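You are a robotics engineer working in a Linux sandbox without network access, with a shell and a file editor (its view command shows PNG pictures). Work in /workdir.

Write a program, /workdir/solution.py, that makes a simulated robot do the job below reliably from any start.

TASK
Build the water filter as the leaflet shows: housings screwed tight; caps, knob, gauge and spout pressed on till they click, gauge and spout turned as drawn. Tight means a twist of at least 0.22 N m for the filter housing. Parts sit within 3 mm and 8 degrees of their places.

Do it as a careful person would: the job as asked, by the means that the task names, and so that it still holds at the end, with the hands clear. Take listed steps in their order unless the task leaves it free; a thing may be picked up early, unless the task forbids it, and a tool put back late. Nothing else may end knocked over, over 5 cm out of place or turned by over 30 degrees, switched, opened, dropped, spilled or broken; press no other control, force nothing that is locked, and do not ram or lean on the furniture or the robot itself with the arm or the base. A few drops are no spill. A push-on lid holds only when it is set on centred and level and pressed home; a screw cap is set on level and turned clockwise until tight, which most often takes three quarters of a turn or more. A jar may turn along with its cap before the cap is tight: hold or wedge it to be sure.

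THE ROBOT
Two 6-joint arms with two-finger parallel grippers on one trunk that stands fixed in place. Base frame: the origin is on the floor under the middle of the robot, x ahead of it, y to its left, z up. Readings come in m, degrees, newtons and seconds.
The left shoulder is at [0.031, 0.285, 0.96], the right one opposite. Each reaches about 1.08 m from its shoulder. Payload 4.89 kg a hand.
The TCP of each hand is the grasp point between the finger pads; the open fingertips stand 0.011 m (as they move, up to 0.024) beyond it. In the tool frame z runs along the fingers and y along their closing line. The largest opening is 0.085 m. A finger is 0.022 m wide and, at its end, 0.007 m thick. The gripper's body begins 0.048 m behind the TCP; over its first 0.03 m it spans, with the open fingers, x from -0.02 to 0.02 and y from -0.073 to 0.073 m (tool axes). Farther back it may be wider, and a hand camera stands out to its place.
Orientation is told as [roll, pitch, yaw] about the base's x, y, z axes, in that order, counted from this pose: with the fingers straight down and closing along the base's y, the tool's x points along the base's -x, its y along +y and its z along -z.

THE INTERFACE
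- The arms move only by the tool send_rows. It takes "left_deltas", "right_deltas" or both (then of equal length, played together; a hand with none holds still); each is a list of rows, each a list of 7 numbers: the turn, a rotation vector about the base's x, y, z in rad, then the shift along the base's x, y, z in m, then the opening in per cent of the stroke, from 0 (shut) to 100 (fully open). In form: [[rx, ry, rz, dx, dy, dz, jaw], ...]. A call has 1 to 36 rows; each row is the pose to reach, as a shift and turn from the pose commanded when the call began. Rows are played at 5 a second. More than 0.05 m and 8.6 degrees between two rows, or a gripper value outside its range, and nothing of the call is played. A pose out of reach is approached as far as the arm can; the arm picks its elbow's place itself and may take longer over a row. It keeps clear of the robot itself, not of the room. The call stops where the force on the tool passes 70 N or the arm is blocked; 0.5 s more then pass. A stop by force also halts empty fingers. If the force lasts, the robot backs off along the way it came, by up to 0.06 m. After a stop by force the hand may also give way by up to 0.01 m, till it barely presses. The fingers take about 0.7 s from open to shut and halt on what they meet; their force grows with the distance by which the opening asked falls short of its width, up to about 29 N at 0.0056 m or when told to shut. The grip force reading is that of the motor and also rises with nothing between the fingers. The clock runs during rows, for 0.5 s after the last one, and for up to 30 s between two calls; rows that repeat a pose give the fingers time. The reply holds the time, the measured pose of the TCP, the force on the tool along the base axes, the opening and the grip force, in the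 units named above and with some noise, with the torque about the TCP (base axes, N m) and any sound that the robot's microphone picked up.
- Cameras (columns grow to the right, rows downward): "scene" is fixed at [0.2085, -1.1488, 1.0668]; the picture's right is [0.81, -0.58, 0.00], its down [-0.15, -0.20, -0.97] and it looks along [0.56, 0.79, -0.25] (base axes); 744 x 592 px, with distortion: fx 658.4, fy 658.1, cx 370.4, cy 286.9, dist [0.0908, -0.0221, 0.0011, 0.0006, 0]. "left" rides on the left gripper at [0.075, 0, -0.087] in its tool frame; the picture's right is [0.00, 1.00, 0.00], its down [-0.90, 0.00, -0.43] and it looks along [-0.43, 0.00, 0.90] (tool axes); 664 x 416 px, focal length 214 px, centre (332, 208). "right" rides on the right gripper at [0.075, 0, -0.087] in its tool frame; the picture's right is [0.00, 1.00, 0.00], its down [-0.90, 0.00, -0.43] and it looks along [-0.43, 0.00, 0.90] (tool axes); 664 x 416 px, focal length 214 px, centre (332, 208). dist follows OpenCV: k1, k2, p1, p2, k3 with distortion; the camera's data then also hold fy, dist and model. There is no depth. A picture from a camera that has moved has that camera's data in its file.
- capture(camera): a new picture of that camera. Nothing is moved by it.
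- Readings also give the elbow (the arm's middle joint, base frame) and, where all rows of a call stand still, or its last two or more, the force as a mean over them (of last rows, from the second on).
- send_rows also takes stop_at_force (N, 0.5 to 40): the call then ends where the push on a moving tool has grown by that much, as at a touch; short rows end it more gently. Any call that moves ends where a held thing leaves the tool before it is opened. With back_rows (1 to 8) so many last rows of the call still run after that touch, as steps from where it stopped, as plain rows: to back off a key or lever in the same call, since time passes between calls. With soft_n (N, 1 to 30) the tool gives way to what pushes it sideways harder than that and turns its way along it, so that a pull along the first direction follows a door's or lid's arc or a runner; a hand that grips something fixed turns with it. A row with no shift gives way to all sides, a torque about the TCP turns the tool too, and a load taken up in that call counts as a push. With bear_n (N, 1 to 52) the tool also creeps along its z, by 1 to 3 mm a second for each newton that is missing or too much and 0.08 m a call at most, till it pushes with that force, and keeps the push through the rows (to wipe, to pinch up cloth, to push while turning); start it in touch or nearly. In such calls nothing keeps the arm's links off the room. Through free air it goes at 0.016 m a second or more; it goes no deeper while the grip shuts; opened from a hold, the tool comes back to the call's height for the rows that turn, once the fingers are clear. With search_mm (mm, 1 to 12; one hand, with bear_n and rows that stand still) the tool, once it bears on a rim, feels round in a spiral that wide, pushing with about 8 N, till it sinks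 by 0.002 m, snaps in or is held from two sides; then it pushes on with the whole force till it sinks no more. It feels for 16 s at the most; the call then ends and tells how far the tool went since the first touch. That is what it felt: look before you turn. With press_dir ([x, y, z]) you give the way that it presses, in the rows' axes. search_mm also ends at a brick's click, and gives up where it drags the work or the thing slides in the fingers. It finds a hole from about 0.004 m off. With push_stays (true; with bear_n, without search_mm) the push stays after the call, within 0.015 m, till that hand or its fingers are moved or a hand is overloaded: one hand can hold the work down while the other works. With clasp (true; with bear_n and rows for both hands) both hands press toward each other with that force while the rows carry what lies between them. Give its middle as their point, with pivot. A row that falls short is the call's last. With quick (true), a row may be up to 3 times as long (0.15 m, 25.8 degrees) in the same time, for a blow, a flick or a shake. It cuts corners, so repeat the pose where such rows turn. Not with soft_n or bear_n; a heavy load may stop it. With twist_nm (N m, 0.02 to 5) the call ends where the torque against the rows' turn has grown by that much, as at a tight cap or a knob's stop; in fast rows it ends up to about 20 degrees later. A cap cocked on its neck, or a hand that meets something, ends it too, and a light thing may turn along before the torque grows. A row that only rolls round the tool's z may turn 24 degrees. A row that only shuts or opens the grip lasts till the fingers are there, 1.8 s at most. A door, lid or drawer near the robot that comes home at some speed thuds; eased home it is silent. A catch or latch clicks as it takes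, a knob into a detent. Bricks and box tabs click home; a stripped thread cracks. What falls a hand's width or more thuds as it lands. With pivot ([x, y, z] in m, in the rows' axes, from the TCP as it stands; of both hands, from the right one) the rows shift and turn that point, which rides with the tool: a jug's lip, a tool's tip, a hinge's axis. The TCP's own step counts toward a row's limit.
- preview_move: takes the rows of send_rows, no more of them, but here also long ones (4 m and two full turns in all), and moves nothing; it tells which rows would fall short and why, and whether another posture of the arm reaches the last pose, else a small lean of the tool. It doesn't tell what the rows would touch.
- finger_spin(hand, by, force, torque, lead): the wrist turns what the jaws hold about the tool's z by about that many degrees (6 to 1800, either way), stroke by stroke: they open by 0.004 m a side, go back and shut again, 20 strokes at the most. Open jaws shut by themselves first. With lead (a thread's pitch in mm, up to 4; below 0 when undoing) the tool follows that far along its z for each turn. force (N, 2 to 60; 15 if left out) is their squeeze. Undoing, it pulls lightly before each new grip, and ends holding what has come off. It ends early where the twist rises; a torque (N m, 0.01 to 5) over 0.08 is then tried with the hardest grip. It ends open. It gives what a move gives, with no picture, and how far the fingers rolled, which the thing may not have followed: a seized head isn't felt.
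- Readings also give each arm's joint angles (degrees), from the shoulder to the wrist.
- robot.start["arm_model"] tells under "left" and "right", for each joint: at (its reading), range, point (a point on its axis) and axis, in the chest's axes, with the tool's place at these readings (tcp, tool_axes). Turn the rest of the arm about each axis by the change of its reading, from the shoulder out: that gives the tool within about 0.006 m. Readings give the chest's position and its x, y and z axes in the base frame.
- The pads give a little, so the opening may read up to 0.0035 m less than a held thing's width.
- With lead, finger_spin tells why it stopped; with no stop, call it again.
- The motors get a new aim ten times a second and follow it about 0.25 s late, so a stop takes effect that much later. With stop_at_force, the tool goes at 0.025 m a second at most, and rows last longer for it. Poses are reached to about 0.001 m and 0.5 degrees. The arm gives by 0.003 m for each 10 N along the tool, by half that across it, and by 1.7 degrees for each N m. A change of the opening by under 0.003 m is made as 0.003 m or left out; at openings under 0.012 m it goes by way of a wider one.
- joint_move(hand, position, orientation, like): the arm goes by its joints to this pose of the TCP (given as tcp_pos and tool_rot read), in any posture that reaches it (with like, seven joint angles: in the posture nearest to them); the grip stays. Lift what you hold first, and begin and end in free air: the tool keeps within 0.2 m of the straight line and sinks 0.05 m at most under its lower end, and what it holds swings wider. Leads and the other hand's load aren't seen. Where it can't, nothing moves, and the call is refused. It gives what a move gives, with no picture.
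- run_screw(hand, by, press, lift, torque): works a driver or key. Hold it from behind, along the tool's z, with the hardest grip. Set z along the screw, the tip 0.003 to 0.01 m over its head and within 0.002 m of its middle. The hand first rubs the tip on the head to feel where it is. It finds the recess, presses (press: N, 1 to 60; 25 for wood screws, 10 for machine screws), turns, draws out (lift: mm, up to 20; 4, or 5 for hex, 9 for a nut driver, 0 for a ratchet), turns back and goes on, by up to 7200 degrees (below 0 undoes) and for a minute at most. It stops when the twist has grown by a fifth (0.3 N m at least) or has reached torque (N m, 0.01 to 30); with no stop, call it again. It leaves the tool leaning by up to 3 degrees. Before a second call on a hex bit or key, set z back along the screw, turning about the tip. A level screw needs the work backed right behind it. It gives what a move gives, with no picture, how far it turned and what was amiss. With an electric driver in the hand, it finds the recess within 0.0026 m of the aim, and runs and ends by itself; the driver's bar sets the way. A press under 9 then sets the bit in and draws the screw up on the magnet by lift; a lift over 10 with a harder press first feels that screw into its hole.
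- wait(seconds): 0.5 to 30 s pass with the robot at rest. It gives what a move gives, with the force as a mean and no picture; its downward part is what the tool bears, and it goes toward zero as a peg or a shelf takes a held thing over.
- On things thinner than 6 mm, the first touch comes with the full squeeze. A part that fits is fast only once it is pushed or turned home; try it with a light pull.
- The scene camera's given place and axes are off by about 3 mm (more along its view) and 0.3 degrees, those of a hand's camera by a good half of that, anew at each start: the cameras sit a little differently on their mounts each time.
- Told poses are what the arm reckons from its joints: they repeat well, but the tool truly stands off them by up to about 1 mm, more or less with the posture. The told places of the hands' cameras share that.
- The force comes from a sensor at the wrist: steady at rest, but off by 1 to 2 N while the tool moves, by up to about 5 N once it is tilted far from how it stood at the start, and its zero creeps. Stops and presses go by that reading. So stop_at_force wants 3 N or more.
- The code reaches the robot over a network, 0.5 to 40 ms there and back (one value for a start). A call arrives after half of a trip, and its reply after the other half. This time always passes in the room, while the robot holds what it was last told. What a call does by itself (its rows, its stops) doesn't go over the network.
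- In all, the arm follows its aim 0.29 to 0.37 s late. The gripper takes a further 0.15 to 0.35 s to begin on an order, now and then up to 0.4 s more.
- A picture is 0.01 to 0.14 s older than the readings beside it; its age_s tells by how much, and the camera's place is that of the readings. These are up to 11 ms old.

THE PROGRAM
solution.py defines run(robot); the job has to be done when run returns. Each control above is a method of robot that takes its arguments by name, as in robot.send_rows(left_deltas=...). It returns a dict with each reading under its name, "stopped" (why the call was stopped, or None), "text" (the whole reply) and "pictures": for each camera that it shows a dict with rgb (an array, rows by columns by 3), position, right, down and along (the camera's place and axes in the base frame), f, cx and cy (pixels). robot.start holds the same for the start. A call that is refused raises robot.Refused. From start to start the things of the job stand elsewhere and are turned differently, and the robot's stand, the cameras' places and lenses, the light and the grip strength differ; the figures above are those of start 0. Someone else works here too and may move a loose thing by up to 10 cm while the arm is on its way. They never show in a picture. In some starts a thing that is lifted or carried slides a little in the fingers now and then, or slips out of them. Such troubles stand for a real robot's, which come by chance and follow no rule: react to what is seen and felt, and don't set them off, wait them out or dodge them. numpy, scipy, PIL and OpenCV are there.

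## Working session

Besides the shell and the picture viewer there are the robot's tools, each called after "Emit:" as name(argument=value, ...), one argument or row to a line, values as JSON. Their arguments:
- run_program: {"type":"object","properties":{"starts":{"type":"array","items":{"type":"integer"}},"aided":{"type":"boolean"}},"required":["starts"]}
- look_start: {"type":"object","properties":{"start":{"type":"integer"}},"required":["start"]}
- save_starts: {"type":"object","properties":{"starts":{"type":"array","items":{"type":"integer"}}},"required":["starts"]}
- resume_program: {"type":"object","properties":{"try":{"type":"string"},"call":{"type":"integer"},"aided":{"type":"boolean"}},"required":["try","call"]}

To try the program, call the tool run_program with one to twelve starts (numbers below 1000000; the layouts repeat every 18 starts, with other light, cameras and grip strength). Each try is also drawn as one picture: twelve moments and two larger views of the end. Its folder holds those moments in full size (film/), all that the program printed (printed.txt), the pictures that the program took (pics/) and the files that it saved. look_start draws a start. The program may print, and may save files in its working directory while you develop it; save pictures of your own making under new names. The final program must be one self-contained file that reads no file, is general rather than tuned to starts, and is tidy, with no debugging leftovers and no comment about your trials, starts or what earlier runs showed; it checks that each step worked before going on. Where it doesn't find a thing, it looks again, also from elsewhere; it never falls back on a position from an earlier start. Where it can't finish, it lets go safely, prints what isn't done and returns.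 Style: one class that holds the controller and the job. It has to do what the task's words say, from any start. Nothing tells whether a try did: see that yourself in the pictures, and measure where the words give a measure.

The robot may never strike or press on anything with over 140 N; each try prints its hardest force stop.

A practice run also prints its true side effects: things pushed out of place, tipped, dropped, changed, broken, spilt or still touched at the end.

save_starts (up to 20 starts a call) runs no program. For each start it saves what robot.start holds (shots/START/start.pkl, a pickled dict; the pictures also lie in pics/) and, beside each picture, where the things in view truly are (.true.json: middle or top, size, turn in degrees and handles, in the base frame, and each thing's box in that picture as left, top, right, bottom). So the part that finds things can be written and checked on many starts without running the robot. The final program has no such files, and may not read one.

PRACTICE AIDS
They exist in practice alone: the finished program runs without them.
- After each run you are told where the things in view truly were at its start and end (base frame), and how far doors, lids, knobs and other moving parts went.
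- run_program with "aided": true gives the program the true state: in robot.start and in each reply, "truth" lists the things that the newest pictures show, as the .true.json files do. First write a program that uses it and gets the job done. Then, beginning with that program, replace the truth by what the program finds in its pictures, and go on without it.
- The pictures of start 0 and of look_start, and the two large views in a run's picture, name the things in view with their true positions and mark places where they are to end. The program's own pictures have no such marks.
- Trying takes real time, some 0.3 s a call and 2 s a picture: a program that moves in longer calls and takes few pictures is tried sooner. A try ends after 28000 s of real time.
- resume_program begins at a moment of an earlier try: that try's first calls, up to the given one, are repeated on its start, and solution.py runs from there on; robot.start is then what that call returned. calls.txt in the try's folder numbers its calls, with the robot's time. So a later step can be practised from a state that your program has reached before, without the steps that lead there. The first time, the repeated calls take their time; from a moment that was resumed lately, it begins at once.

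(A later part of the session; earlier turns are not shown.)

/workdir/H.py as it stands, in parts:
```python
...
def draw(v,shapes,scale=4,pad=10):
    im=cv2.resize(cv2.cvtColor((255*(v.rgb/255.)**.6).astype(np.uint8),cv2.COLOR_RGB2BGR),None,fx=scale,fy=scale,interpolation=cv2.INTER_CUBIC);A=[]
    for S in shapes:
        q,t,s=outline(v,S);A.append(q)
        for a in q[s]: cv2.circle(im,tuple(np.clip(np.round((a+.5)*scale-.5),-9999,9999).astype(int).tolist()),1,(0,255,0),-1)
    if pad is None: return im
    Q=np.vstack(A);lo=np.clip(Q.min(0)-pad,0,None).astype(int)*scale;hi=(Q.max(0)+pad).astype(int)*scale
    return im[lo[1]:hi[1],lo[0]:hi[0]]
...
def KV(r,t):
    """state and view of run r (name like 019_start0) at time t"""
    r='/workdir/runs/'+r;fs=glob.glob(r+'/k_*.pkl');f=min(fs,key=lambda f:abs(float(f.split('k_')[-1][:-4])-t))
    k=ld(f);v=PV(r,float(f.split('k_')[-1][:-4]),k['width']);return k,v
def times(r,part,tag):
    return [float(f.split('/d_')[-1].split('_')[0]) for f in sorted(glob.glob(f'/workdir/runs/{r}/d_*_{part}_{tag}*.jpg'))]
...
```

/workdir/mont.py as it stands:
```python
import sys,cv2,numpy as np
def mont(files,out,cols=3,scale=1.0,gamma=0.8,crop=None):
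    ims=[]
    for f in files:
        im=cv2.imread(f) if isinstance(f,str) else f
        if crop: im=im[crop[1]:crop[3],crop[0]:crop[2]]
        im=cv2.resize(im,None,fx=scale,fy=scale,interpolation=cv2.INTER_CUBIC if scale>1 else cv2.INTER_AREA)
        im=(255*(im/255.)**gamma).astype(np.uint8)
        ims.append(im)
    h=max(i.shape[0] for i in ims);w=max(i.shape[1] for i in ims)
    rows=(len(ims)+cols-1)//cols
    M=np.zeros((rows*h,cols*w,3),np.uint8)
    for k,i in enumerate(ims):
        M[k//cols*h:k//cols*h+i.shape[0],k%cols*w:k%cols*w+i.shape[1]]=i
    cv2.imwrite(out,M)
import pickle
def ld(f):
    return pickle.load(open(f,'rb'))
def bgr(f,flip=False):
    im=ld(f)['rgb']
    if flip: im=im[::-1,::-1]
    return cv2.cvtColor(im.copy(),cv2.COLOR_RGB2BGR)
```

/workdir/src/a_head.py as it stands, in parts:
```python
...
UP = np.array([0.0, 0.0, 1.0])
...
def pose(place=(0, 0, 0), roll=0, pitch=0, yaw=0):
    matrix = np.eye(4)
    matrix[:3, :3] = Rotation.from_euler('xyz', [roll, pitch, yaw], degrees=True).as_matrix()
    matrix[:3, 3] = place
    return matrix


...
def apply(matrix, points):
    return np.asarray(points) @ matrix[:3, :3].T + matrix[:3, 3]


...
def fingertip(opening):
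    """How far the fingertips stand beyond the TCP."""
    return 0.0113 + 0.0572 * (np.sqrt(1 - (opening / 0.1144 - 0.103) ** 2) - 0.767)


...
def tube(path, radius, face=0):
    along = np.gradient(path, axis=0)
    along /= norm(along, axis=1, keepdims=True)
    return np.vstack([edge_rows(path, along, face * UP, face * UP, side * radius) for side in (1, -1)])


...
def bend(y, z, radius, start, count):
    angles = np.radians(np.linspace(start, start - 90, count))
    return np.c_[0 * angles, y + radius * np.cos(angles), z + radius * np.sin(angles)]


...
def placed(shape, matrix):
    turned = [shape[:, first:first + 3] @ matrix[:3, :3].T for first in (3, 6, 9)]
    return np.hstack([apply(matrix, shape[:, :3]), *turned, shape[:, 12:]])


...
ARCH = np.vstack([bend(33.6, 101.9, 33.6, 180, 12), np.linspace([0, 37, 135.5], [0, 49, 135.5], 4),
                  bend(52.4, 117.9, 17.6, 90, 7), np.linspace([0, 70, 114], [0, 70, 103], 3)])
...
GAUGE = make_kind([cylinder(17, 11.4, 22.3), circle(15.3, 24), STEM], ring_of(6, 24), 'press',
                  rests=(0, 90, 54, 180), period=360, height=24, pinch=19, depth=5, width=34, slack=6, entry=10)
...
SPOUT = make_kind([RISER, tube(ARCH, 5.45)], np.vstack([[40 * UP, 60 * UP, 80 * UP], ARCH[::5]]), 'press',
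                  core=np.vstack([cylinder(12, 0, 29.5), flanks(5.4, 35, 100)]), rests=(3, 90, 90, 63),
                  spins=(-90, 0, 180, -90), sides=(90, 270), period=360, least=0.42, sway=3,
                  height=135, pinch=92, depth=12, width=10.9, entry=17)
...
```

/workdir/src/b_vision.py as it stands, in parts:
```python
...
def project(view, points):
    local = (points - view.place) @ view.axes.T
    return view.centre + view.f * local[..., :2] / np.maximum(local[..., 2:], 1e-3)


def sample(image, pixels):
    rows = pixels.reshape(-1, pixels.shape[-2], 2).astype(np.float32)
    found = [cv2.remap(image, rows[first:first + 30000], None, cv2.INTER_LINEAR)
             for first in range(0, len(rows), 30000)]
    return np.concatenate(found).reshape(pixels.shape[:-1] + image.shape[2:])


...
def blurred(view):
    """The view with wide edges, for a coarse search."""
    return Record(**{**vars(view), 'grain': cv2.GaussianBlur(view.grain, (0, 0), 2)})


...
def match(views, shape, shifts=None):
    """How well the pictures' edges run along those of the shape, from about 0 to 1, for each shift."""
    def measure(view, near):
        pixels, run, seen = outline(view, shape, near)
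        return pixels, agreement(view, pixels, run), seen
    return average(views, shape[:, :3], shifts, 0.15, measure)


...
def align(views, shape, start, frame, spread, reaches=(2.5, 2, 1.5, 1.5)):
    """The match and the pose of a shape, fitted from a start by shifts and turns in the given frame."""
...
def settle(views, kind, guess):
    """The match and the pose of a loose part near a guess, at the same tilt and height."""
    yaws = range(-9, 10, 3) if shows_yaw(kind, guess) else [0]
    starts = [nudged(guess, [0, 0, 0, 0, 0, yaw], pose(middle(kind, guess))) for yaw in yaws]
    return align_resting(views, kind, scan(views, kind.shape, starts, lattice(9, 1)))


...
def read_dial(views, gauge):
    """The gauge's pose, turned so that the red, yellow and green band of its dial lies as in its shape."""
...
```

```bash
cd /workdir && grep -A200 "== gauge" runs/020_start6/log.txt | grep -v "in hand\|ways\|base edges" | cut -c1-150
```

```text
 168.9    19 == gauge
 171.3    19    sight1 0.68 [ 779.2 -286.2  731. ] tilt 0.0 yaw 0.0 
 171.3    19    plan right cost 0.8 lean 0 yaw 32 -> -63 [ 0.   0.  37.5] gaps 11 14
 176.9    19    sight2 0.77 [ 779.1 -286.3  731. ] tilt 0.0 yaw 2.0 
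 181.9    19    width 0.0335 [ 0.2 -0.2  0.4]
 190.4    19    slid: 0.42 against 0.24
 190.4    19    held 0.42 [762.5  30.9 761.8] tilt 0.6 yaw -87.7 
 190.4    19    base [0.6 0. ] 0.62 [798.  -62.4 736. ] tilt 0.0 yaw -92.6 err [-0.  -1.4  0. ] yaw -93 tilt 0
 191.8    20    held 0.46 [760.6  38.6 771.2] tilt 0.6 yaw -92.7 
 191.8    20    base [ 0.1 -0.1] 0.64 [798.  -62.4 736. ] tilt 0.0 yaw -92.6 err [ 0.  -1.4  0. ] yaw -93 tilt 0
 193.1    20 MISAIM 0.33 -0.94
 196.6    20    * None stopped in row 10 (right hand): the force on the tool changed by as mu
 196.6    20    lowered: short 0.8 [0.1 0.1 1.1]
 198.9    20    pressed 18 short 0.7 [-4.4 -2.5 17.1] False
 201.2    20    pressed 26 short -1.5 [-8.6  3.  24.3] False
 203.5    20    pressed 34 short -10.9 [-8.8  4.8 32. ] False
 210.6    20    held 0.42 [760.5  37.5 771.7] tilt 0.6 yaw -103.1 
 210.6    20    base [ 0.1 -1.8] 0.67 [798.2 -64.3 736. ] tilt 0.0 yaw -92.5 err [-0.8 -1.3  0. ] yaw -93 tilt 0
 212.1    20    held 0.42 [760.6  36.5 770.6] tilt 0.3 yaw -92.2 
 212.1    20    base [0.2 0.2] 0.66 [798.4 -64.1 736. ] tilt 0.0 yaw -92.5 err [-0.6 -1.1  0. ] yaw -93 tilt 0
 216.0    20    lowered: short -3.9 [-0.5 -0.5  1.6]
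 218.3    20    pressed 18 short -11.5 [-5.7  0.9 17.2] False
 225.4    20    held 0.41 [760.6  36.4 771.8] tilt 0.4 yaw -93.2 
 225.4    20    base [ 0.1 -0.5] 0.66 [798.4 -64.6 736. ] tilt 0.0 yaw -92.5 err [-0.6 -1.6  0. ] yaw -93 tilt 0
 229.2    20    lowered: short -4.5 [ 0.  -0.4  0.6]
 230.6    20 SETBACK it does not go home
 230.6    20 == gauge
 239.4    22    held 0.47 [ 777.7 -287.3  747.4] tilt 0.7 yaw 2.7 
 256.3    22    base [-0.5  0.1] 0.69 [798.  -64.5 736. ] tilt 0.0 yaw -92.5 err [-1.  -1.5  0. ] yaw -93 tilt 0
 273.6    25    identified [(0.48, 55), (0.48, 55), (0.47, 55), (0.45, 56), (0.44, 56), (0.4, 58), (0.4, 58), (0.31, 18)]
 273.6    25    sight3 0.60 [ 768.8 -293.4  733.1] tilt 55.0 yaw -143.8 
 273.6    26    plan right cost 8.7 lean 30 yaw 41 -> -52 [ 7.1  6.  35.1] gaps 2 9
 279.6    26    sight4 0.63 [ 768.8 -293.5  733.1] tilt 55.0 yaw 16.7 
 285.7    26    width 0.0341 [-1.3 -0.4  1.8]
 294.9    26    held 0.44 [761.1  34.5 771.9] tilt 0.3 yaw -95.2 
 294.9    26    base [ 0.3 -0. ] 0.64 [798.3 -64.5 736. ] tilt 0.0 yaw -92.6 err [-0.7 -1.5  0. ] yaw -93 tilt 0
 296.2    26    slid: 0.51 against 0.42
 296.2    26    held 0.51 [760.8  36.2 764.8] tilt 0.4 yaw -90.9 
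 296.2    26    base [-0.2 -0.1] 0.59 [798.1 -64.7 736. ] tilt 0.0 yaw -92.6 err [-0.9 -1.7  0. ] yaw -93 tilt 0
 297.7    27    held 0.52 [760.8  35.8 772.8] tilt 0.3 yaw -92.9 
 297.7    27    base [0.1 0. ] 0.61 [798.2 -64.6 736. ] tilt 0.0 yaw -92.6 err [-0.8 -1.6  0. ] yaw -93 tilt 0
 301.4    27    lowered: short -3.3 [0.3 0.9 1.5]
 303.7    27    * snap None
 303.7    27    pressed 18 short -4.9 [-0.8  1.  18.2] True
 307.0    27    held 0.53 [761.4  36.2 745.3] tilt 0.3 yaw -93.3 
 307.0    27    askew -0.7
 310.1    27    confirm 0.51 [760.3  36.  749.7] tilt 0.5 yaw -91.6 
 310.1    27       seat off [ 0.2 -0.4 -0.3] askew 1.0
 310.1    27 == knob
 313.8    27    sight1 0.64 [ 778.8 -343.5  732. ] tilt 0.0 yaw -0.0 
 313.8    27    plan right cost 1.2 lean 5 yaw 40 -> 57 [-1.1 -0.9 32.8] gaps 13 12
 316.6    27    sight2 0.71 [ 778.6 -343.6  732. ] tilt 0.0 yaw -0.0 
 322.1    27    width 0.0295 [-0.2 -0.3  0.9]
 326.9    28    held 0.48 [ 752.9 -136.5  772.7] tilt 0.2 yaw 17.4 
 326.9    28    base [-0.2 -0.1] 0.64 [798.  -64.8 736. ] tilt 0.0 yaw -92.6 err [-1.  -1.8  0. ] yaw -93 tilt 0
 330.4    28    * None stopped in row 8 (right hand): the force on the tool changed by as muc
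 330.4    28    lowered: short 1.0 [0.7 0.1 2.3]
 332.7    28    * snap None
 332.7    28    pressed 18 short -1.0 [-5.4 -1.7 18. ] True
 337.6    28    confirm 0.64 [ 752.5 -136.7  750.8] tilt 0.8 yaw -92.6 
 337.6    28       seat off [ 0.1 -0.3 -0.2] askew 0.0
 337.6    28 == drip tray
 342.4    28    sight1 0.73 [ 850.6 -401.4  730. ] tilt 0.0 yaw -0.2 err [-1.4 -1.4  0. ] yaw 0 tilt 0
 342.4    29    plan right cost 5.8 lean 20 yaw 90 -> -3 [-0.  -5.3 31.7] gaps 9 4
 349.3    29    sight2 0.78 [ 851.2 -401.6  730. ] tilt 0.0 yaw 0.1 err [-0.8 -1.6  0. ] yaw 0 tilt 0
 355.0    29    width 0.0539 [0.  0.1 0.3]
 365.9    29    held 0.48 [ 763.4 -198.4  768.3] tilt 0.3 yaw -92.4 err [-0.6  0.6  0.3] yaw -93 tilt 0
 365.9    29    base [-0.8 -0.3] 0.68 [797.1 -65.  736. ] tilt 0.0 yaw -92.5 err [-1.9 -2.   0. ] yaw -93 tilt 0
 369.0    30    * None stopped in row 7 (right hand): the force on the tool changed by as muc
 369.0    30    lowered: short 5.1 [-0.4  1.7  2.2]
 371.6    30    * None stopped in row 8 (right hand): it sank and bears again, or is held fro
 371.6    30    searched: short -0.3 [-1.1  0.5  2.7]
 374.3    30    confirm 0.55 [ 762.5 -198.5  748.8] tilt 0.6 yaw -92.2 err [-0.5 -1.5 -0.2] yaw -92 tilt 0
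 374.3    30       seat off [-0.1  0.1 -0.2] askew 0.3
 374.3    30 == drip grid
 378.1    30    sight1 0.11 [ 813.4 -604.8  727.5] tilt 0.0 yaw 17.4 
 391.8    36    identified [(0.2, 124), (0.2, 123), (0.15, 121), (0.14, 178), (0.14, 179), (0.13, 132), (0.13, 136), (0.13, 175)]
 391.8    36    sight3 0.26 [ 800.9 -599.8  753.4] tilt 123.5 yaw 111.3 
 415.4    40    search drip grid [(0.57, 0, [783.0, -667.0, 727.0])]
 437.2    45    identified [(0.5, 0), (0.5, 0), (0.5, 0), (0.5, 0), (0.47, 1), (0.47, 1), (0.47, 0), (0.37, 0)]
 437.2    46    sight3 0.60 [ 783.5 -666.2  727.5] tilt 0.0 yaw -156.0 err [-0.5 -1.2  0.5] yaw -156 tilt 0
 437.2    46    plan right cost 1.9 lean 0 yaw -66 -> -3 [ 0.   0.  43.6] gaps 1000 7
 450.1    46    sight4 0.62 [ 783.5 -666.2  727.5] tilt 0.0 yaw -155.8 err [-0.5 -1.2  0.5] yaw -156 tilt 0
 455.5    46    width 0.0121 [-0.1 -0.1 -0.1]
 462.5    46    held 0.44 [ 761.  -199.   789.9] tilt 0.6 yaw -93.4 err [-0.  -0.  -1.1] yaw -93 tilt 0
 462.5    46    base [0.3 0.3] 0.66 [797.4 -64.7 736. ] tilt 0.0 yaw -92.5 err [-1.6 -1.7  0. ] yaw -93 tilt 0
 463.8    46 MISAIM 0.03 -1.0
 468.1    46    * None stopped in row 14 (right hand): the force on the tool changed by as mu
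 468.1    46    tapped: short 17.6 [ 0.2 -0.3  1.1] [0.05 0.07 0.  ]
 472.4    46    * None stopped in row 8 (right hand): the force on the tool changed by as muc
 472.4    46    tapped: short 17.7 [-0.1 -0.2  1.3] [ 0.05 -0.02  0.  ]
 476.7    46    * None stopped in row 9 (right hand): the force on the tool changed by as muc
 476.7    46    tapped: short 17.6 [-0.2 -0.1  1.9] [0.   0.01 0.01]
 481.1    46    * None stopped in row 9 (right hand): the force on the tool changed by as muc
 481.1    46    tapped: short 17.7 [-0.1  0.4  2. ] [-0.06 -0.06  0.01]
 485.6    46    * None stopped in row 9 (right hand): the force on the tool changed by as muc
 485.6    46    tapped: short 17.7 [-0.2  0.8  1.6] [-0.09 -0.05  0.01]
 489.9    46    held 0.38 [ 762.2 -198.1  790.3] tilt 0.4 yaw -91.8 err [ 0.2 -0.1 -0.7] yaw -92 tilt 0
 489.9    46    base [0.1 0. ] 0.65 [797.5 -64.7 736. ] tilt 0.0 yaw -92.5 err [-1.5 -1.7  0. ] yaw -93 tilt 0
 496.6    46    * None stopped in row 24 (right hand): the force on the tool changed by as mu
 496.6    46    tapped: short -0.1 [-0.3  0.   1.6] [ 0.02 -0.05  0.01]
 500.2    47    confirm 0.56 [ 762.4 -199.2  759.1] tilt 1.9 yaw -90.3 err [-0.6 -1.2  0.1] yaw -92 tilt 0
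 500.2    47       seat off [0.9 0.2 0.1] askew 2.1
 500.2    47 == spout
 502.4    47    sight1 0.56 [ 850.8 -287.   787. ] tilt 2.9 yaw 179.9 
 502.4    47    plan right cost 0.9 lean 0 yaw 90 -> -2 [  0.    0.  104.6] gaps 102 1000
 506.9    47    sight2 0.55 [ 851. -287.  787.] tilt 3.0 yaw -179.7 
 514.5    47    width 0.0109 [-0.4  0.   0.2]
 523.3    47    held 0.21 [ 838.6 -201.8  835.4] tilt 0.2 yaw 88.6 
 523.3    47    base [0.1 0. ] 0.61 [797.6 -64.7 736. ] tilt 0.0 yaw -92.5 err [-1.4 -1.7  0. ] yaw -93 tilt 0
 524.6    47 MISAIM 0.04 -1.0
 527.5    47    * None stopped in row 6 (right hand): the force on the tool changed by as muc
 527.5    47    lowered: short 17.9 [0.2 0.1 0.6]
 534.0    47    * None stopped in row 8 (right hand): it sank and bears again, or is held fro
 534.0    47    searched: short 1.4 [-0.1  0.2  1.3]
 534.0    48    held 0.13 [ 838.  -199.7  807.3] tilt 0.6 yaw 109.4 
 534.0    48    askew 0.1
 536.5    48    * snap None
 536.5    48    pressed 18 short 0.1 [-7.6  0.  18.9] True
 539.7    48    held 0.14 [ 837.  -199.6  805.2] tilt 1.0 yaw 71.7 
 539.7    48    askew 0.1
 543.7    48    confirm 0.43 [ 836.8 -201.6  805.4] tilt 0.2 yaw 87.4 
 543.7    48       seat off [-0.1  0.7 -0.1] askew 0.2
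 548.1    48 END ['seal 1', 'seal 2', 'seal 3', 'sediment cartridge', 'carbon cartridge', 'mineral cartridge', 'centring ring 1', 'centring ring 2', '
```

```bash
cd /workdir && grep -A2 "slid:" runs/019_*/log.txt runs/018_*/log.txt runs/017_*/log.txt | grep -v "^--" | sed 's/runs\///; s/log.txt//' | cut -c1-150 | head -90
```

```text
019_start11/:1211.4    44    slid: 0.12 against 0.01
019_start11/-1211.4    44    held 0.12 [ 778.1 -285.3  827.4] tilt 0.4 yaw -174.9 
019_start11/-1211.4    44       in hand [6.4 0.4 6.9] 0.3 deg
019_start13/:1226.3    47    slid: 0.30 against 0.14
019_start13/-1226.3    47    held 0.30 [ 819.4 -249.   814.6] tilt 0.6 yaw -179.3 
019_start13/-1226.3    47       in hand [ 8.3  1.  19.8] 0.5 deg
019_start13/:1249.9    49    slid: 0.36 against 0.12
019_start13/-1249.9    49    held 0.36 [ 852.  -362.7  820.5] tilt 27.1 yaw -90.7 
019_start13/-1249.9    49       in hand [ 60.   -0.4 -16.5] 30.3 deg
019_start16/:1237.4    96    slid: 0.37 against 0.20
019_start16/-1237.4    96    held 0.37 [ 775.5 -130.9  769.6] tilt 0.2 yaw -16.5 
019_start16/-1237.4    96       in hand [-6.6  0.2 -1.6] 0.1 deg
019_start16/:1260.7    98    slid: 0.37 against 0.12
019_start16/-1260.7    98    held 0.37 [ 849.1 -613.6  732.7] tilt 0.1 yaw 0.0 
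019_start16/-1260.7    98       in hand [5.  0.  2.1] 0.1 deg
019_start16/:1294.4    99    slid: 0.41 against 0.16
019_start16/-1294.4   100    held 0.41 [ 769.2 -134.8  767.3] tilt 0.7 yaw 13.5 
019_start16/-1294.4   100       in hand [1.6 0.  1. ] 0.5 deg
019_start16/:1421.2   104    slid: 0.32 against 0.21
019_start16/-1421.2   104    held 0.32 [ 775.4 -139.1  764.4] tilt 0.2 yaw 53.3 
019_start16/-1421.2   104       in hand [-6.2  0.1  3.9] 0.0 deg
019_start16/:1462.0   106    slid: 0.49 against 0.31
019_start16/-1462.0   106    held 0.49 [ 844.8 -615.4  738.2] tilt 30.1 yaw 0.4 
019_start16/-1462.0   106       in hand [-4.   0.2 -3.3] 30.1 deg
019_start16/:1678.3   120    slid: 0.60 against 0.02
019_start16/-1678.3   120    held 0.60 [ 789.9 -249.   763.5] tilt 0.8 yaw -86.1 err [-0.1 -0.   0.5] yaw -86 tilt 1
019_start16/-1678.3   120       in hand [ 2.3 -0.   4.1] 0.8 deg
019_start3/: 884.4    32    slid: 0.40 against 0.32
019_start3/- 884.4    32    held 0.40 [721.4  12.  763.4] tilt 0.2 yaw 40.0 err [ 3.4  3.  -5.6] yaw 113 tilt 0
019_start3/- 884.4    32       in hand [-4.8  0.1  6. ] 0.2 deg
019_start7/:1273.6    54    slid: 0.40 against 0.21
019_start7/-1273.6    54    held 0.40 [702.4 -80.4 773.7] tilt 0.6 yaw 87.9 err [  5.4  -1.4 -15.3] yaw 88 tilt 21
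019_start7/-1273.6    54       in hand [-7.   0.1 16.1] 0.9 deg
018_start0/: 250.3    24    slid: 0.51 against 0.17
018_start0/- 250.3    24    held 0.51 [799.9 -33.6 808.2] tilt 0.9 yaw -3.1 err [ 1.9  1.4 -1.8] yaw 178 tilt 1
018_start0/- 250.3    24       in hand [-0.3  0.3  9.5] 1.3 deg
018_start0/: 326.8    27    slid: 0.57 against 0.45
018_start0/- 326.8    27    held 0.57 [ 794.2 -114.9  815.9] tilt 0.9 yaw -3.1 err [ 1.2  2.1 -0.1] yaw -150 tilt 0
018_start0/- 326.8    27       in hand [1.  0.2 2.8] 0.6 deg
018_start0/:1188.1    46    slid: 0.49 against 0.37
018_start0/-1188.1    46    held 0.49 [ 725.2 -162.9  771.1] tilt 29.9 yaw 11.4 
018_start0/-1188.1    46       in hand [-7.5 -0.1  1.1] 30.0 deg
018_start0/:1262.2    52    slid: 0.37 against 0.23
018_start0/-1262.2    52    held 0.37 [ 725.2 -163.7  778.7] tilt 30.3 yaw 4.7 
018_start0/-1262.2    52       in hand [-8.7  0.  -5.6] 29.9 deg
018_start0/:1380.6    54    slid: 0.61 against 0.47
018_start0/-1380.6    54    held 0.61 [ 767.5 -339.5  747.4] tilt 37.9 yaw -1.6 
018_start0/-1380.6    54       in hand [-7.1  0.1  1.7] 15.4 deg
018_start0/:1433.7    55    slid: 0.39 against 0.15
018_start0/-1433.7    55    held 0.39 [ 725.7 -163.9  777.6] tilt 29.9 yaw -12.3 
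018_start0/-1433.7    55       in hand [-8.5  0.  -5.3] 29.8 deg
018_start2/: 209.6    27    slid: 0.69 against 0.31
018_start2/- 209.6    27    held 0.69 [896.3  28.2 784.3] tilt 15.1 yaw 58.4 err [0.3 0.2 0.3] yaw -7 tilt 10
018_start2/- 209.6    27       in hand [ 3.2 -0.  -4. ] 14.8 deg
018_start2/: 242.6    28    slid: 0.68 against 0.25
018_start2/- 242.6    28    held 0.68 [895.7  30.5 775.8] tilt 5.8 yaw 107.5 err [ 1.7  0.5 -2.2] yaw 34 tilt 9
018_start2/- 242.6    28       in hand [4.1 0.1 4.9] 5.8 deg
```

```bash
cd /workdir && python3 - <<'EOF'
from H import *
fs=['020_start4/d_0122.8_blackcap_held','020_start4/d_0225.1_blackcap_held','020_start6/d_0190.4_gauge_held','020_start6/d_0296.2_gauge_held','020_start4/d_0428.8_spout_held','020_start6/d_0534.0_spout_held']
I=[cv2.imread('runs/'+f+'.jpg') for f in fs]
cv2.imwrite('m.png',np.vstack([np.hstack(I[:3]),np.hstack(I[3:])]))
EOF
```

```text
(no output)
```

View /workdir/m.png

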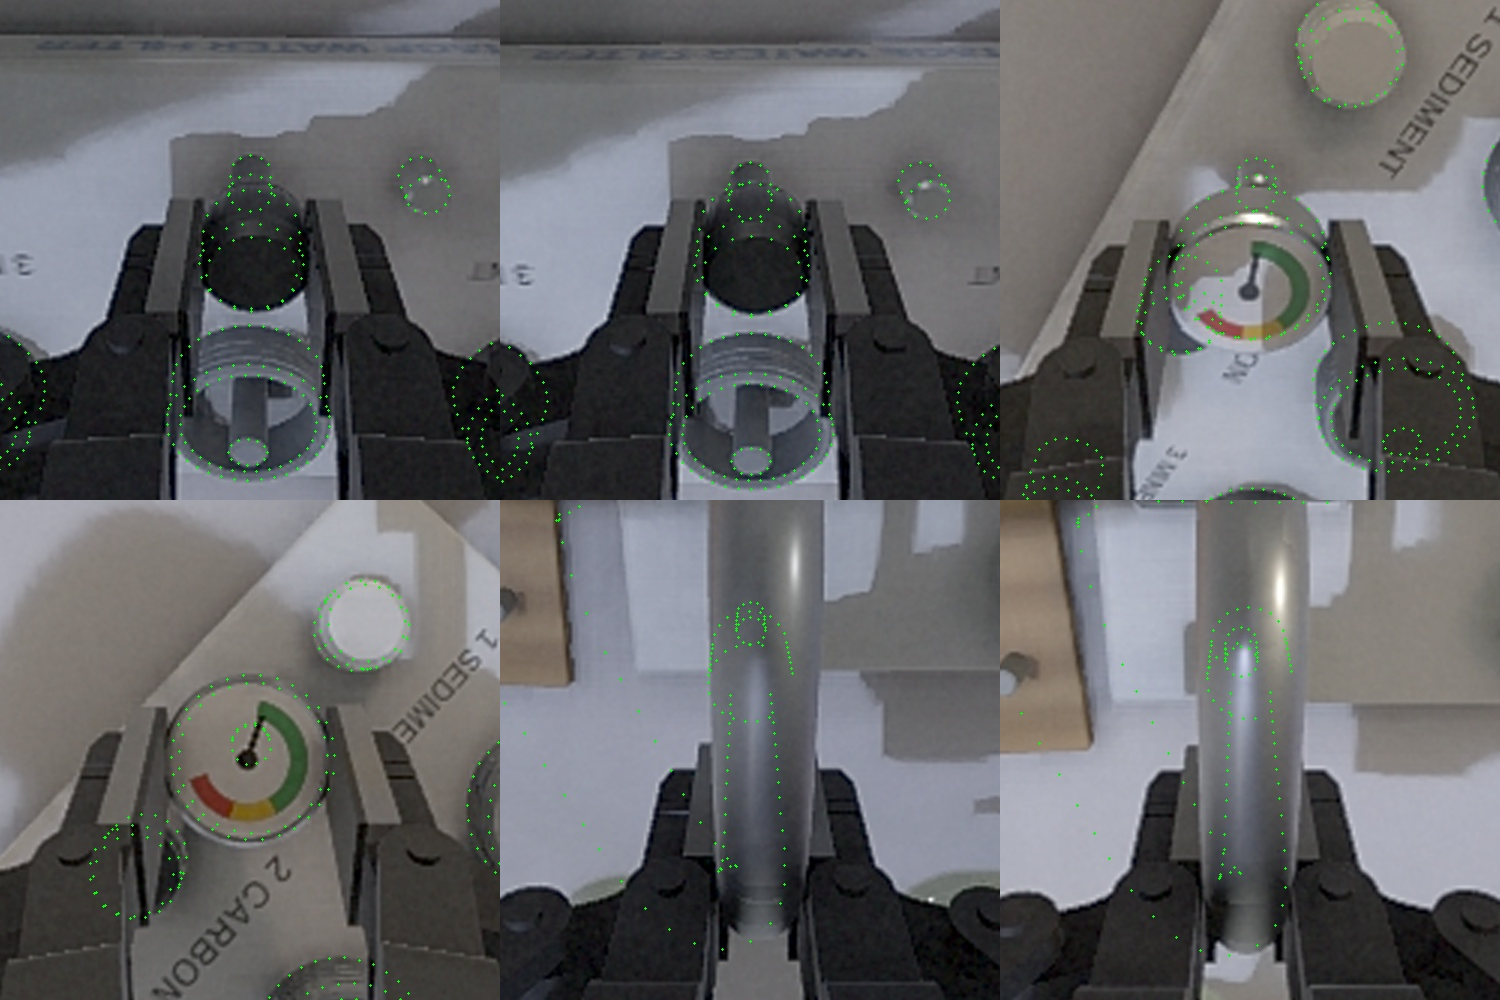

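```bash
cd /workdir && cat > t19.py <<'EOF'
from H import *
# gauge dial radii from first sights
from scipy.ndimage import gaussian_filter1d
P=[]
for r in sorted(glob.glob('runs/019_*')):
    r=r[5:];ts=times(r,'gauge','sight2')
    if not ts: continue
    k,v=KV(r,ts[0]);p=k['parts'][15];s,G=settle([v],GAUGE,p['pose']);G=read_dial([v],G)
    rs=np.arange(6,18,.2);ang=np.radians(np.arange(80,200,3))
    pts=np.array([[[q*np.cos(a),q*np.sin(a),24] for a in ang] for q in rs])/1000
    red=sample(v.tints,project(v,apply(G,pts)))[...,0].mean(1);d=np.gradient(red)
    print(r,'%.2f'%s,rs[d.argmin()].round(1),rs[d.argmax()].round(1),end=' | ')
    a=np.radians(np.arange(-60,240));pts=np.c_[10.5*np.cos(a),10.5*np.sin(a),24+0*a]/1000;t=sample(v.tints,project(v,apply(G,pts))[None])[0];d=gaussian_filter1d(t[:,0],2,order=1)
    print(d[:60].argmax()-60,d[240:].argmax()+180)
EOF
python3 t19.py
cat > t20.py <<'EOF'
from H import *
ims=[]
for r in ['019_start0','019_start1','019_start2','019_start11','019_start13','019_start15','020_start4','020_start6']:
    t=times(r,'spout','held')[0];k,v=KV(r,t);g=k['parts'][-1]['grip']
    if r<'020': g=inv(pose(yaw=-90))@g
    G=k['tool']@inv(g);arch=tube(ARCH,5.45)
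    yaws=np.arange(-20,20.1,.5);b=blurred(v)
    sc=np.array([match([b],placed(arch,G@pose(yaw=y)))[0] for y in yaws]);S=G@pose(yaw=yaws[sc.argmax()])
    pinch=k['tool']@pose([0,0,fingertip(SPOUT.width)-SPOUT.depth])
    s,F=align([v],SPOUT.shape,S,pinch,[1.5,.4,1.5,.5,2,3],(8,5,3,2,1.5))
    print(r,'scan %.1f %.2f'%(yaws[sc.argmax()],sc.max()),'fit %.2f'%s,(1000*(inv(k['tool'])@(F-G))[:3,3]).round(1),Rotation.from_matrix((inv(G)@F)[:3,:3]).as_rotvec(degrees=True).round(1),'cam dist %.0f'%(1000*norm(apply(G,ARCH/1000)-v.place,axis=1).min()))
    ims.append(draw(v,[placed(SPOUT.shape,F)],2,None)[:,420:900])
cv2.imwrite('m.png',np.vstack([np.hstack(ims[:4]),np.hstack(ims[4:])]))
EOF
python3 t20.py
```

```text
019_start0 0.61 9.0 11.0 | -25 206
019_start1 0.58 8.8 10.8 | -27 206
019_start11 0.53 9.2 11.2 | -27 203
019_start13 0.67 8.8 11.0 | -26 205
019_start15 0.62 8.8 10.8 | -25 205
019_start16 0.70 9.0 11.0 | -26 204
019_start17 0.59 9.0 11.2 | -26 205
019_start2 0.65 9.0 11.0 | -28 205
019_start3 0.58 9.0 11.0 | -27 205
019_start5 0.61 9.0 11.2 | -26 204
019_start7 0.47 9.4 11.4 | -27 201
019_start0 scan -0.5 0.29 fit 0.23 [ 0.1 -0.1  0.1] [ 0.5  0.1 -0.4] cam dist 57
019_start1 scan -1.0 0.32 fit 0.23 [-0.8 -0.  -0.2] [-1.2 -0.  -0.9] cam dist 58
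019_start2 scan -1.0 0.35 fit 0.26 [-2.6 -0.2 -0.4] [-1.6  0.2 -0.8] cam dist 62
019_start11 scan 1.5 0.25 fit 0.16 [-1.   0.1 -0.1] [-0.5 -0.1  1.1] cam dist 55
019_start13 scan 1.0 0.33 fit 0.26 [0.6 0.1 0.1] [ 0.2 -0.1  0.9] cam dist 63
019_start15 scan 0.5 0.30 fit 0.29 [-1.  -0.1 -0.2] [-0.3  0.1  0.4] cam dist 59
020_start4 scan -1.0 0.36 fit 0.31 [-0.3 -0.3 -0.2] [-0.5  0.2 -0.8] cam dist 61
020_start6 scan 10.0 0.22 fit 0.18 [ 3.9  0.  -0.1] [ 1.8 -0.2 10.6] cam dist 62
```

View /workdir/m.png

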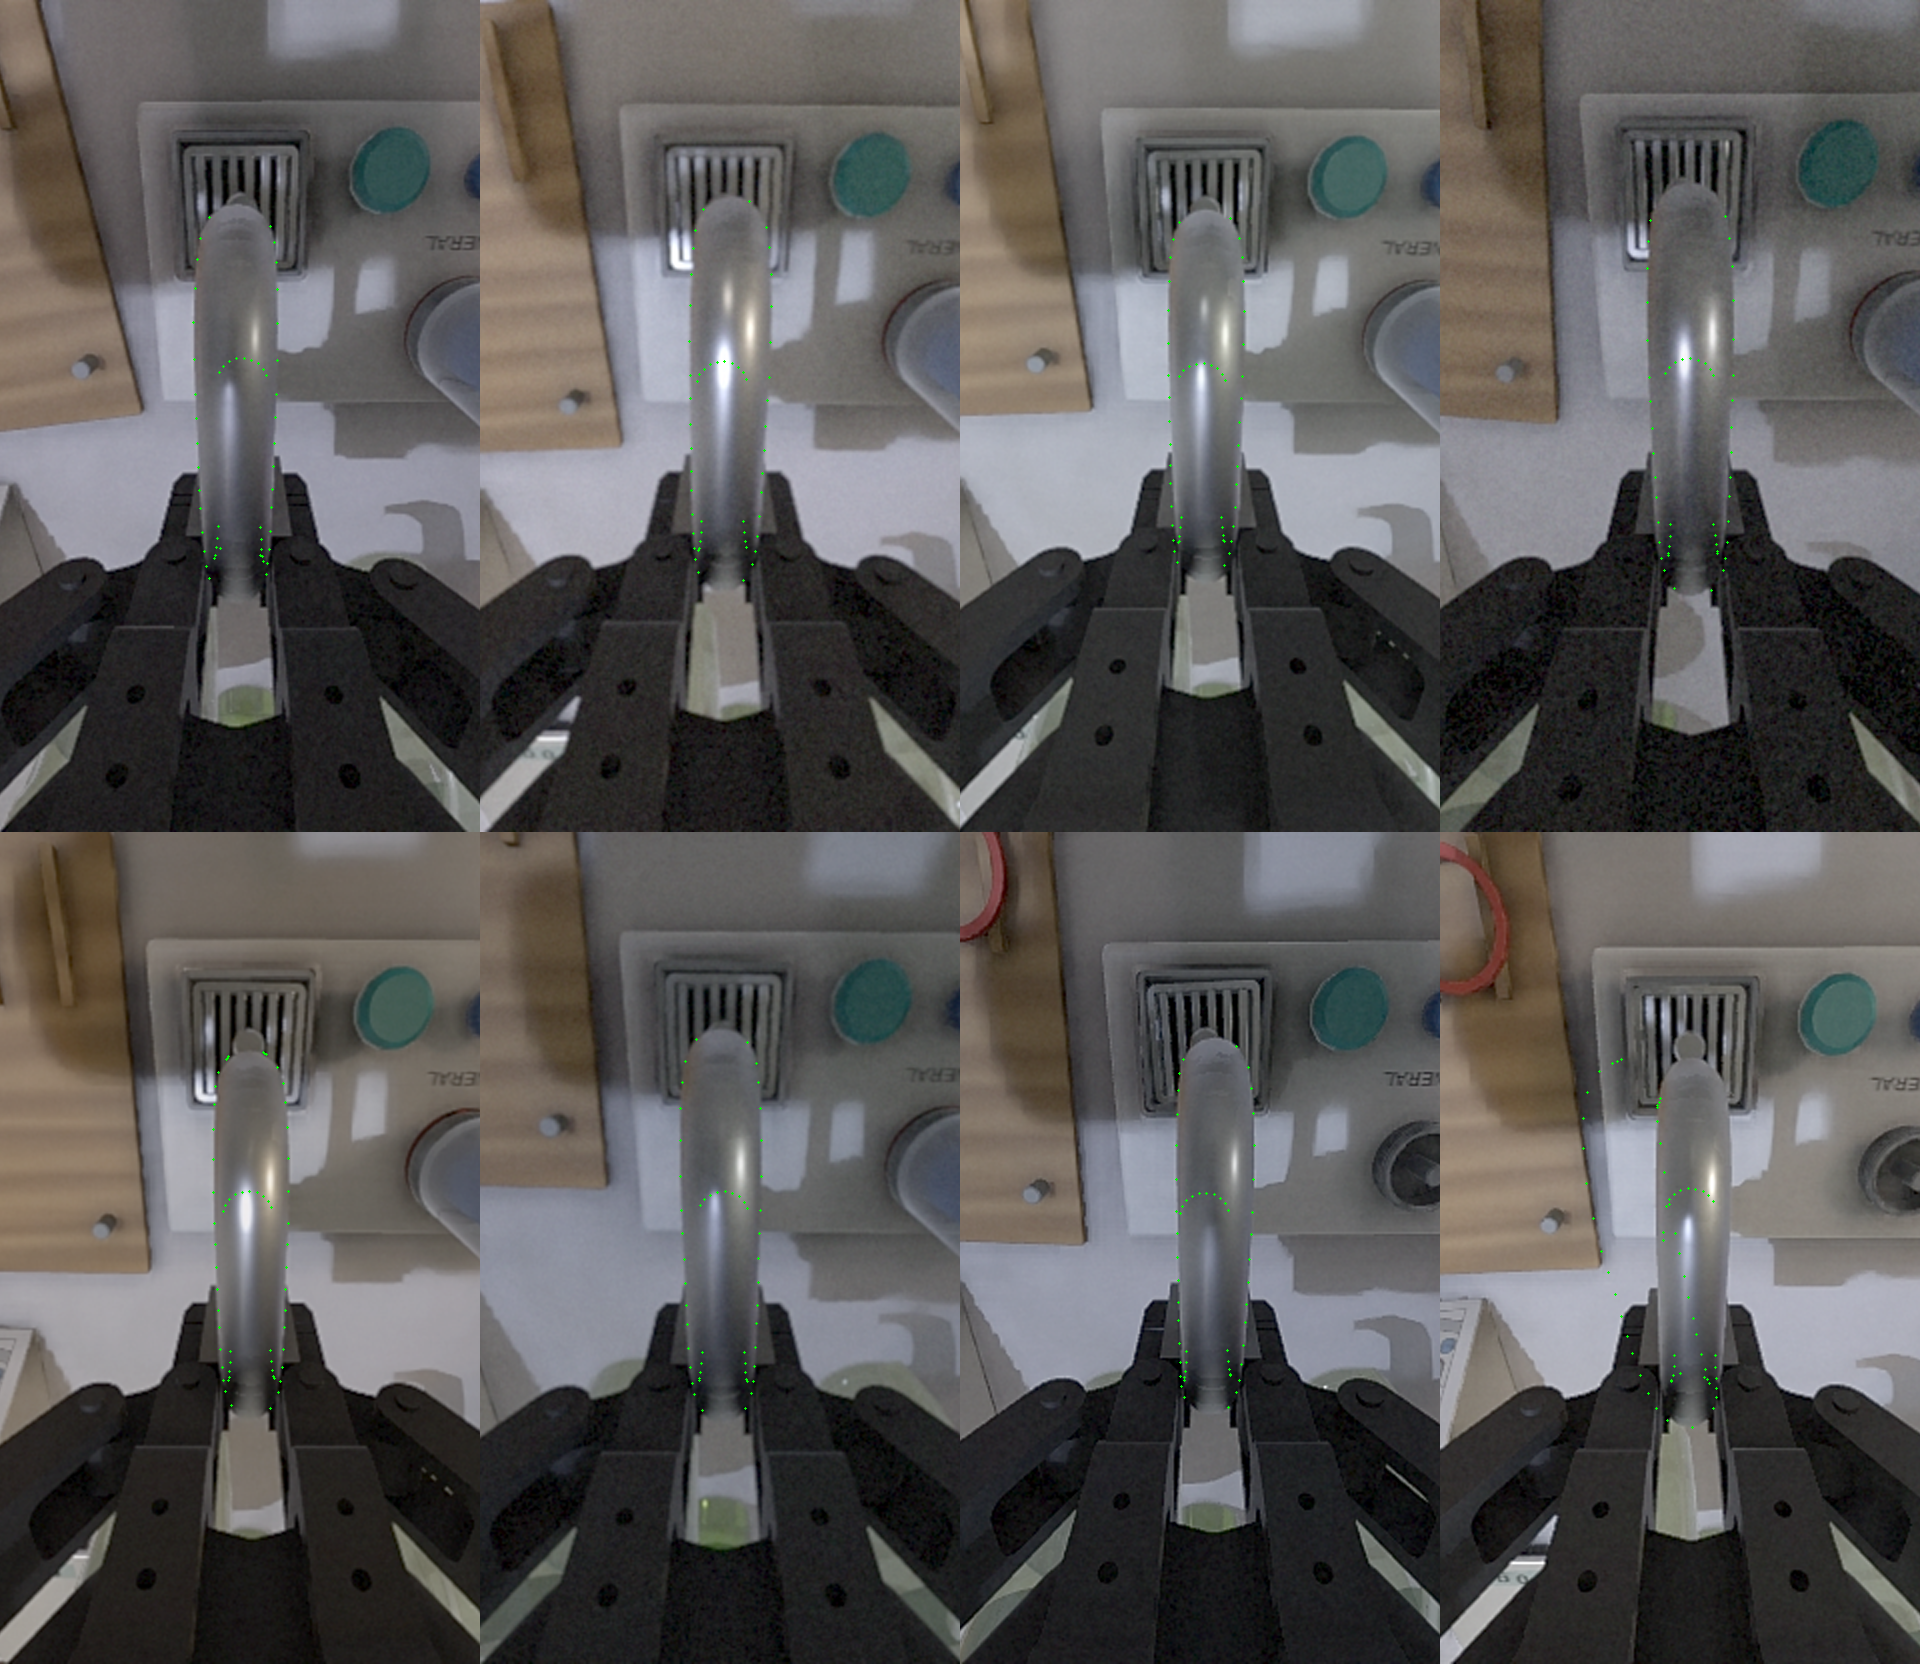

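```bash
cd /workdir && cat > t20.py <<'EOF'
from H import *
ims=[]
fine=np.vstack([bend(33.6,101.9,33.6,135,12)[:6],np.linspace([0,36,135.5],[0,50,135.5],6),bend(52.4,117.9,17.6,90,10)[:8]])
A=tube(fine,5.45);n=len(fine)
for r in [x[5:] for x in sorted(glob.glob('runs/019_*')+glob.glob('runs/020_*'))]:
  for t in times(r,'spout','held')[:3]:
    k,v=KV(r,t);g=k['parts'][-1]['grip']
    if r<'020': g=inv(pose(yaw=-90))@g
    G=k['tool']@inv(g)
    yaws=np.arange(-24,24.1,.5);b=blurred(v);sl=np.outer(np.arange(-4,12,1.5),-UP)/1000
    out=[]
    for w in (v,b):
        L=np.array([[match([w],placed(h,G@pose(yaw=y)),sl) for h in (A[:n],A[n:])] for y in yaws])
        for sc in (L.mean(1),L.min(1)):
            i,j=np.unravel_index(sc.argmax(),sc.shape);far=abs(yaws-yaws[i])>4
            out.append('%5.1f %4.1f %.2f/%.2f'%(yaws[i],-1000*sl[j,2],sc.max(),sc[far].max()))
    print(r[4:].ljust(8),t,' | '.join(out))
EOF
python3 t20.py
```

```text
start0   1199.2  -0.5  0.5 0.58/0.36 |  -0.5  0.5 0.46/0.33 |  -0.5  2.0 0.40/0.31 |  -0.5  5.0 0.32/0.30
start1   1124.0  -1.0  2.0 0.55/0.39 |  -1.0  2.0 0.48/0.38 |  -0.5  6.5 0.41/0.33 |  -0.5  2.0 0.36/0.33
start11  1211.4   1.5  0.5 0.42/0.25 |   1.0  2.0 0.31/0.23 |   1.5  3.5 0.30/0.23 |   1.0  3.5 0.24/0.21
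start13  1226.3   1.0  2.0 0.61/0.47 |   1.0  2.0 0.57/0.46 |   1.0  5.0 0.46/0.42 |   1.0  9.5 0.45/0.42
start13  1228.2   1.0 -4.0 0.51/0.41 |   1.0 -4.0 0.48/0.41 |   1.0 -4.0 0.45/0.36 |   1.5 -4.0 0.44/0.36
start13  1249.9   7.5 -1.0 0.40/0.38 |  11.5 11.0 0.33/0.32 |   0.0 -4.0 0.36/0.34 |   0.0 -4.0 0.31/0.30
start15  1229.3   0.5  2.0 0.59/0.36 |   0.0  2.0 0.51/0.30 |   0.5  2.0 0.43/0.30 |   0.5  2.0 0.39/0.26
start16  1736.0   0.5  9.5 0.53/0.37 |  -0.5 -1.0 0.43/0.36 |   0.0  6.5 0.41/0.32 |  -0.5  6.5 0.37/0.31
start16  1793.2   2.0 11.0 0.54/0.40 |   0.5  2.0 0.47/0.39 |   1.0  6.5 0.41/0.35 |   1.0 11.0 0.37/0.34
start16  1799.8   1.0  2.0 0.70/0.36 |   1.0  2.0 0.70/0.23 |   1.0  3.5 0.55/0.28 |   1.0  3.5 0.54/0.19
start17  1107.1   0.0  2.0 0.56/0.34 |   0.0 -1.0 0.49/0.32 |   0.0  2.0 0.38/0.31 |  -0.5  8.0 0.33/0.27
start2   1277.9  -1.0 -1.0 0.55/0.30 |  -1.0 -1.0 0.53/0.25 |  -1.0  8.0 0.44/0.26 |  -1.5  9.5 0.39/0.22
start3   1099.0  -0.5  0.5 0.55/0.22 |  -0.5  0.5 0.55/0.20 |  -0.5  6.5 0.37/0.17 |  -1.0  6.5 0.34/0.15
start5   1100.6  -0.5 -1.0 0.58/0.32 |  -0.5  2.0 0.56/0.30 |   0.0  3.5 0.44/0.27 |   0.0  3.5 0.39/0.27
start4   428.8  -1.0  2.0 0.64/0.29 |  -1.0  2.0 0.60/0.28 |  -1.0  3.5 0.45/0.24 |  -1.5  9.5 0.39/0.16
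start4   437.9  -1.0  0.5 0.64/0.35 |  -1.0  0.5 0.63/0.33 |  -1.0  3.5 0.43/0.27 |  -1.0  3.5 0.39/0.21
start6   523.3   1.5  2.0 0.57/0.45 |   1.5  2.0 0.53/0.42 |   1.5  6.5 0.39/0.38 |   1.5  6.5 0.39/0.36
start6   534.0   1.5  3.5 0.50/0.35 |   1.5  3.5 0.47/0.33 |   1.5  8.0 0.36/0.31 |   1.5  6.5 0.35/0.27
start6   539.7   1.5  2.0 0.48/0.39 |   1.5  2.0 0.44/0.35 |   1.5  6.5 0.36/0.32 |   1.5  6.5 0.36/0.29
```

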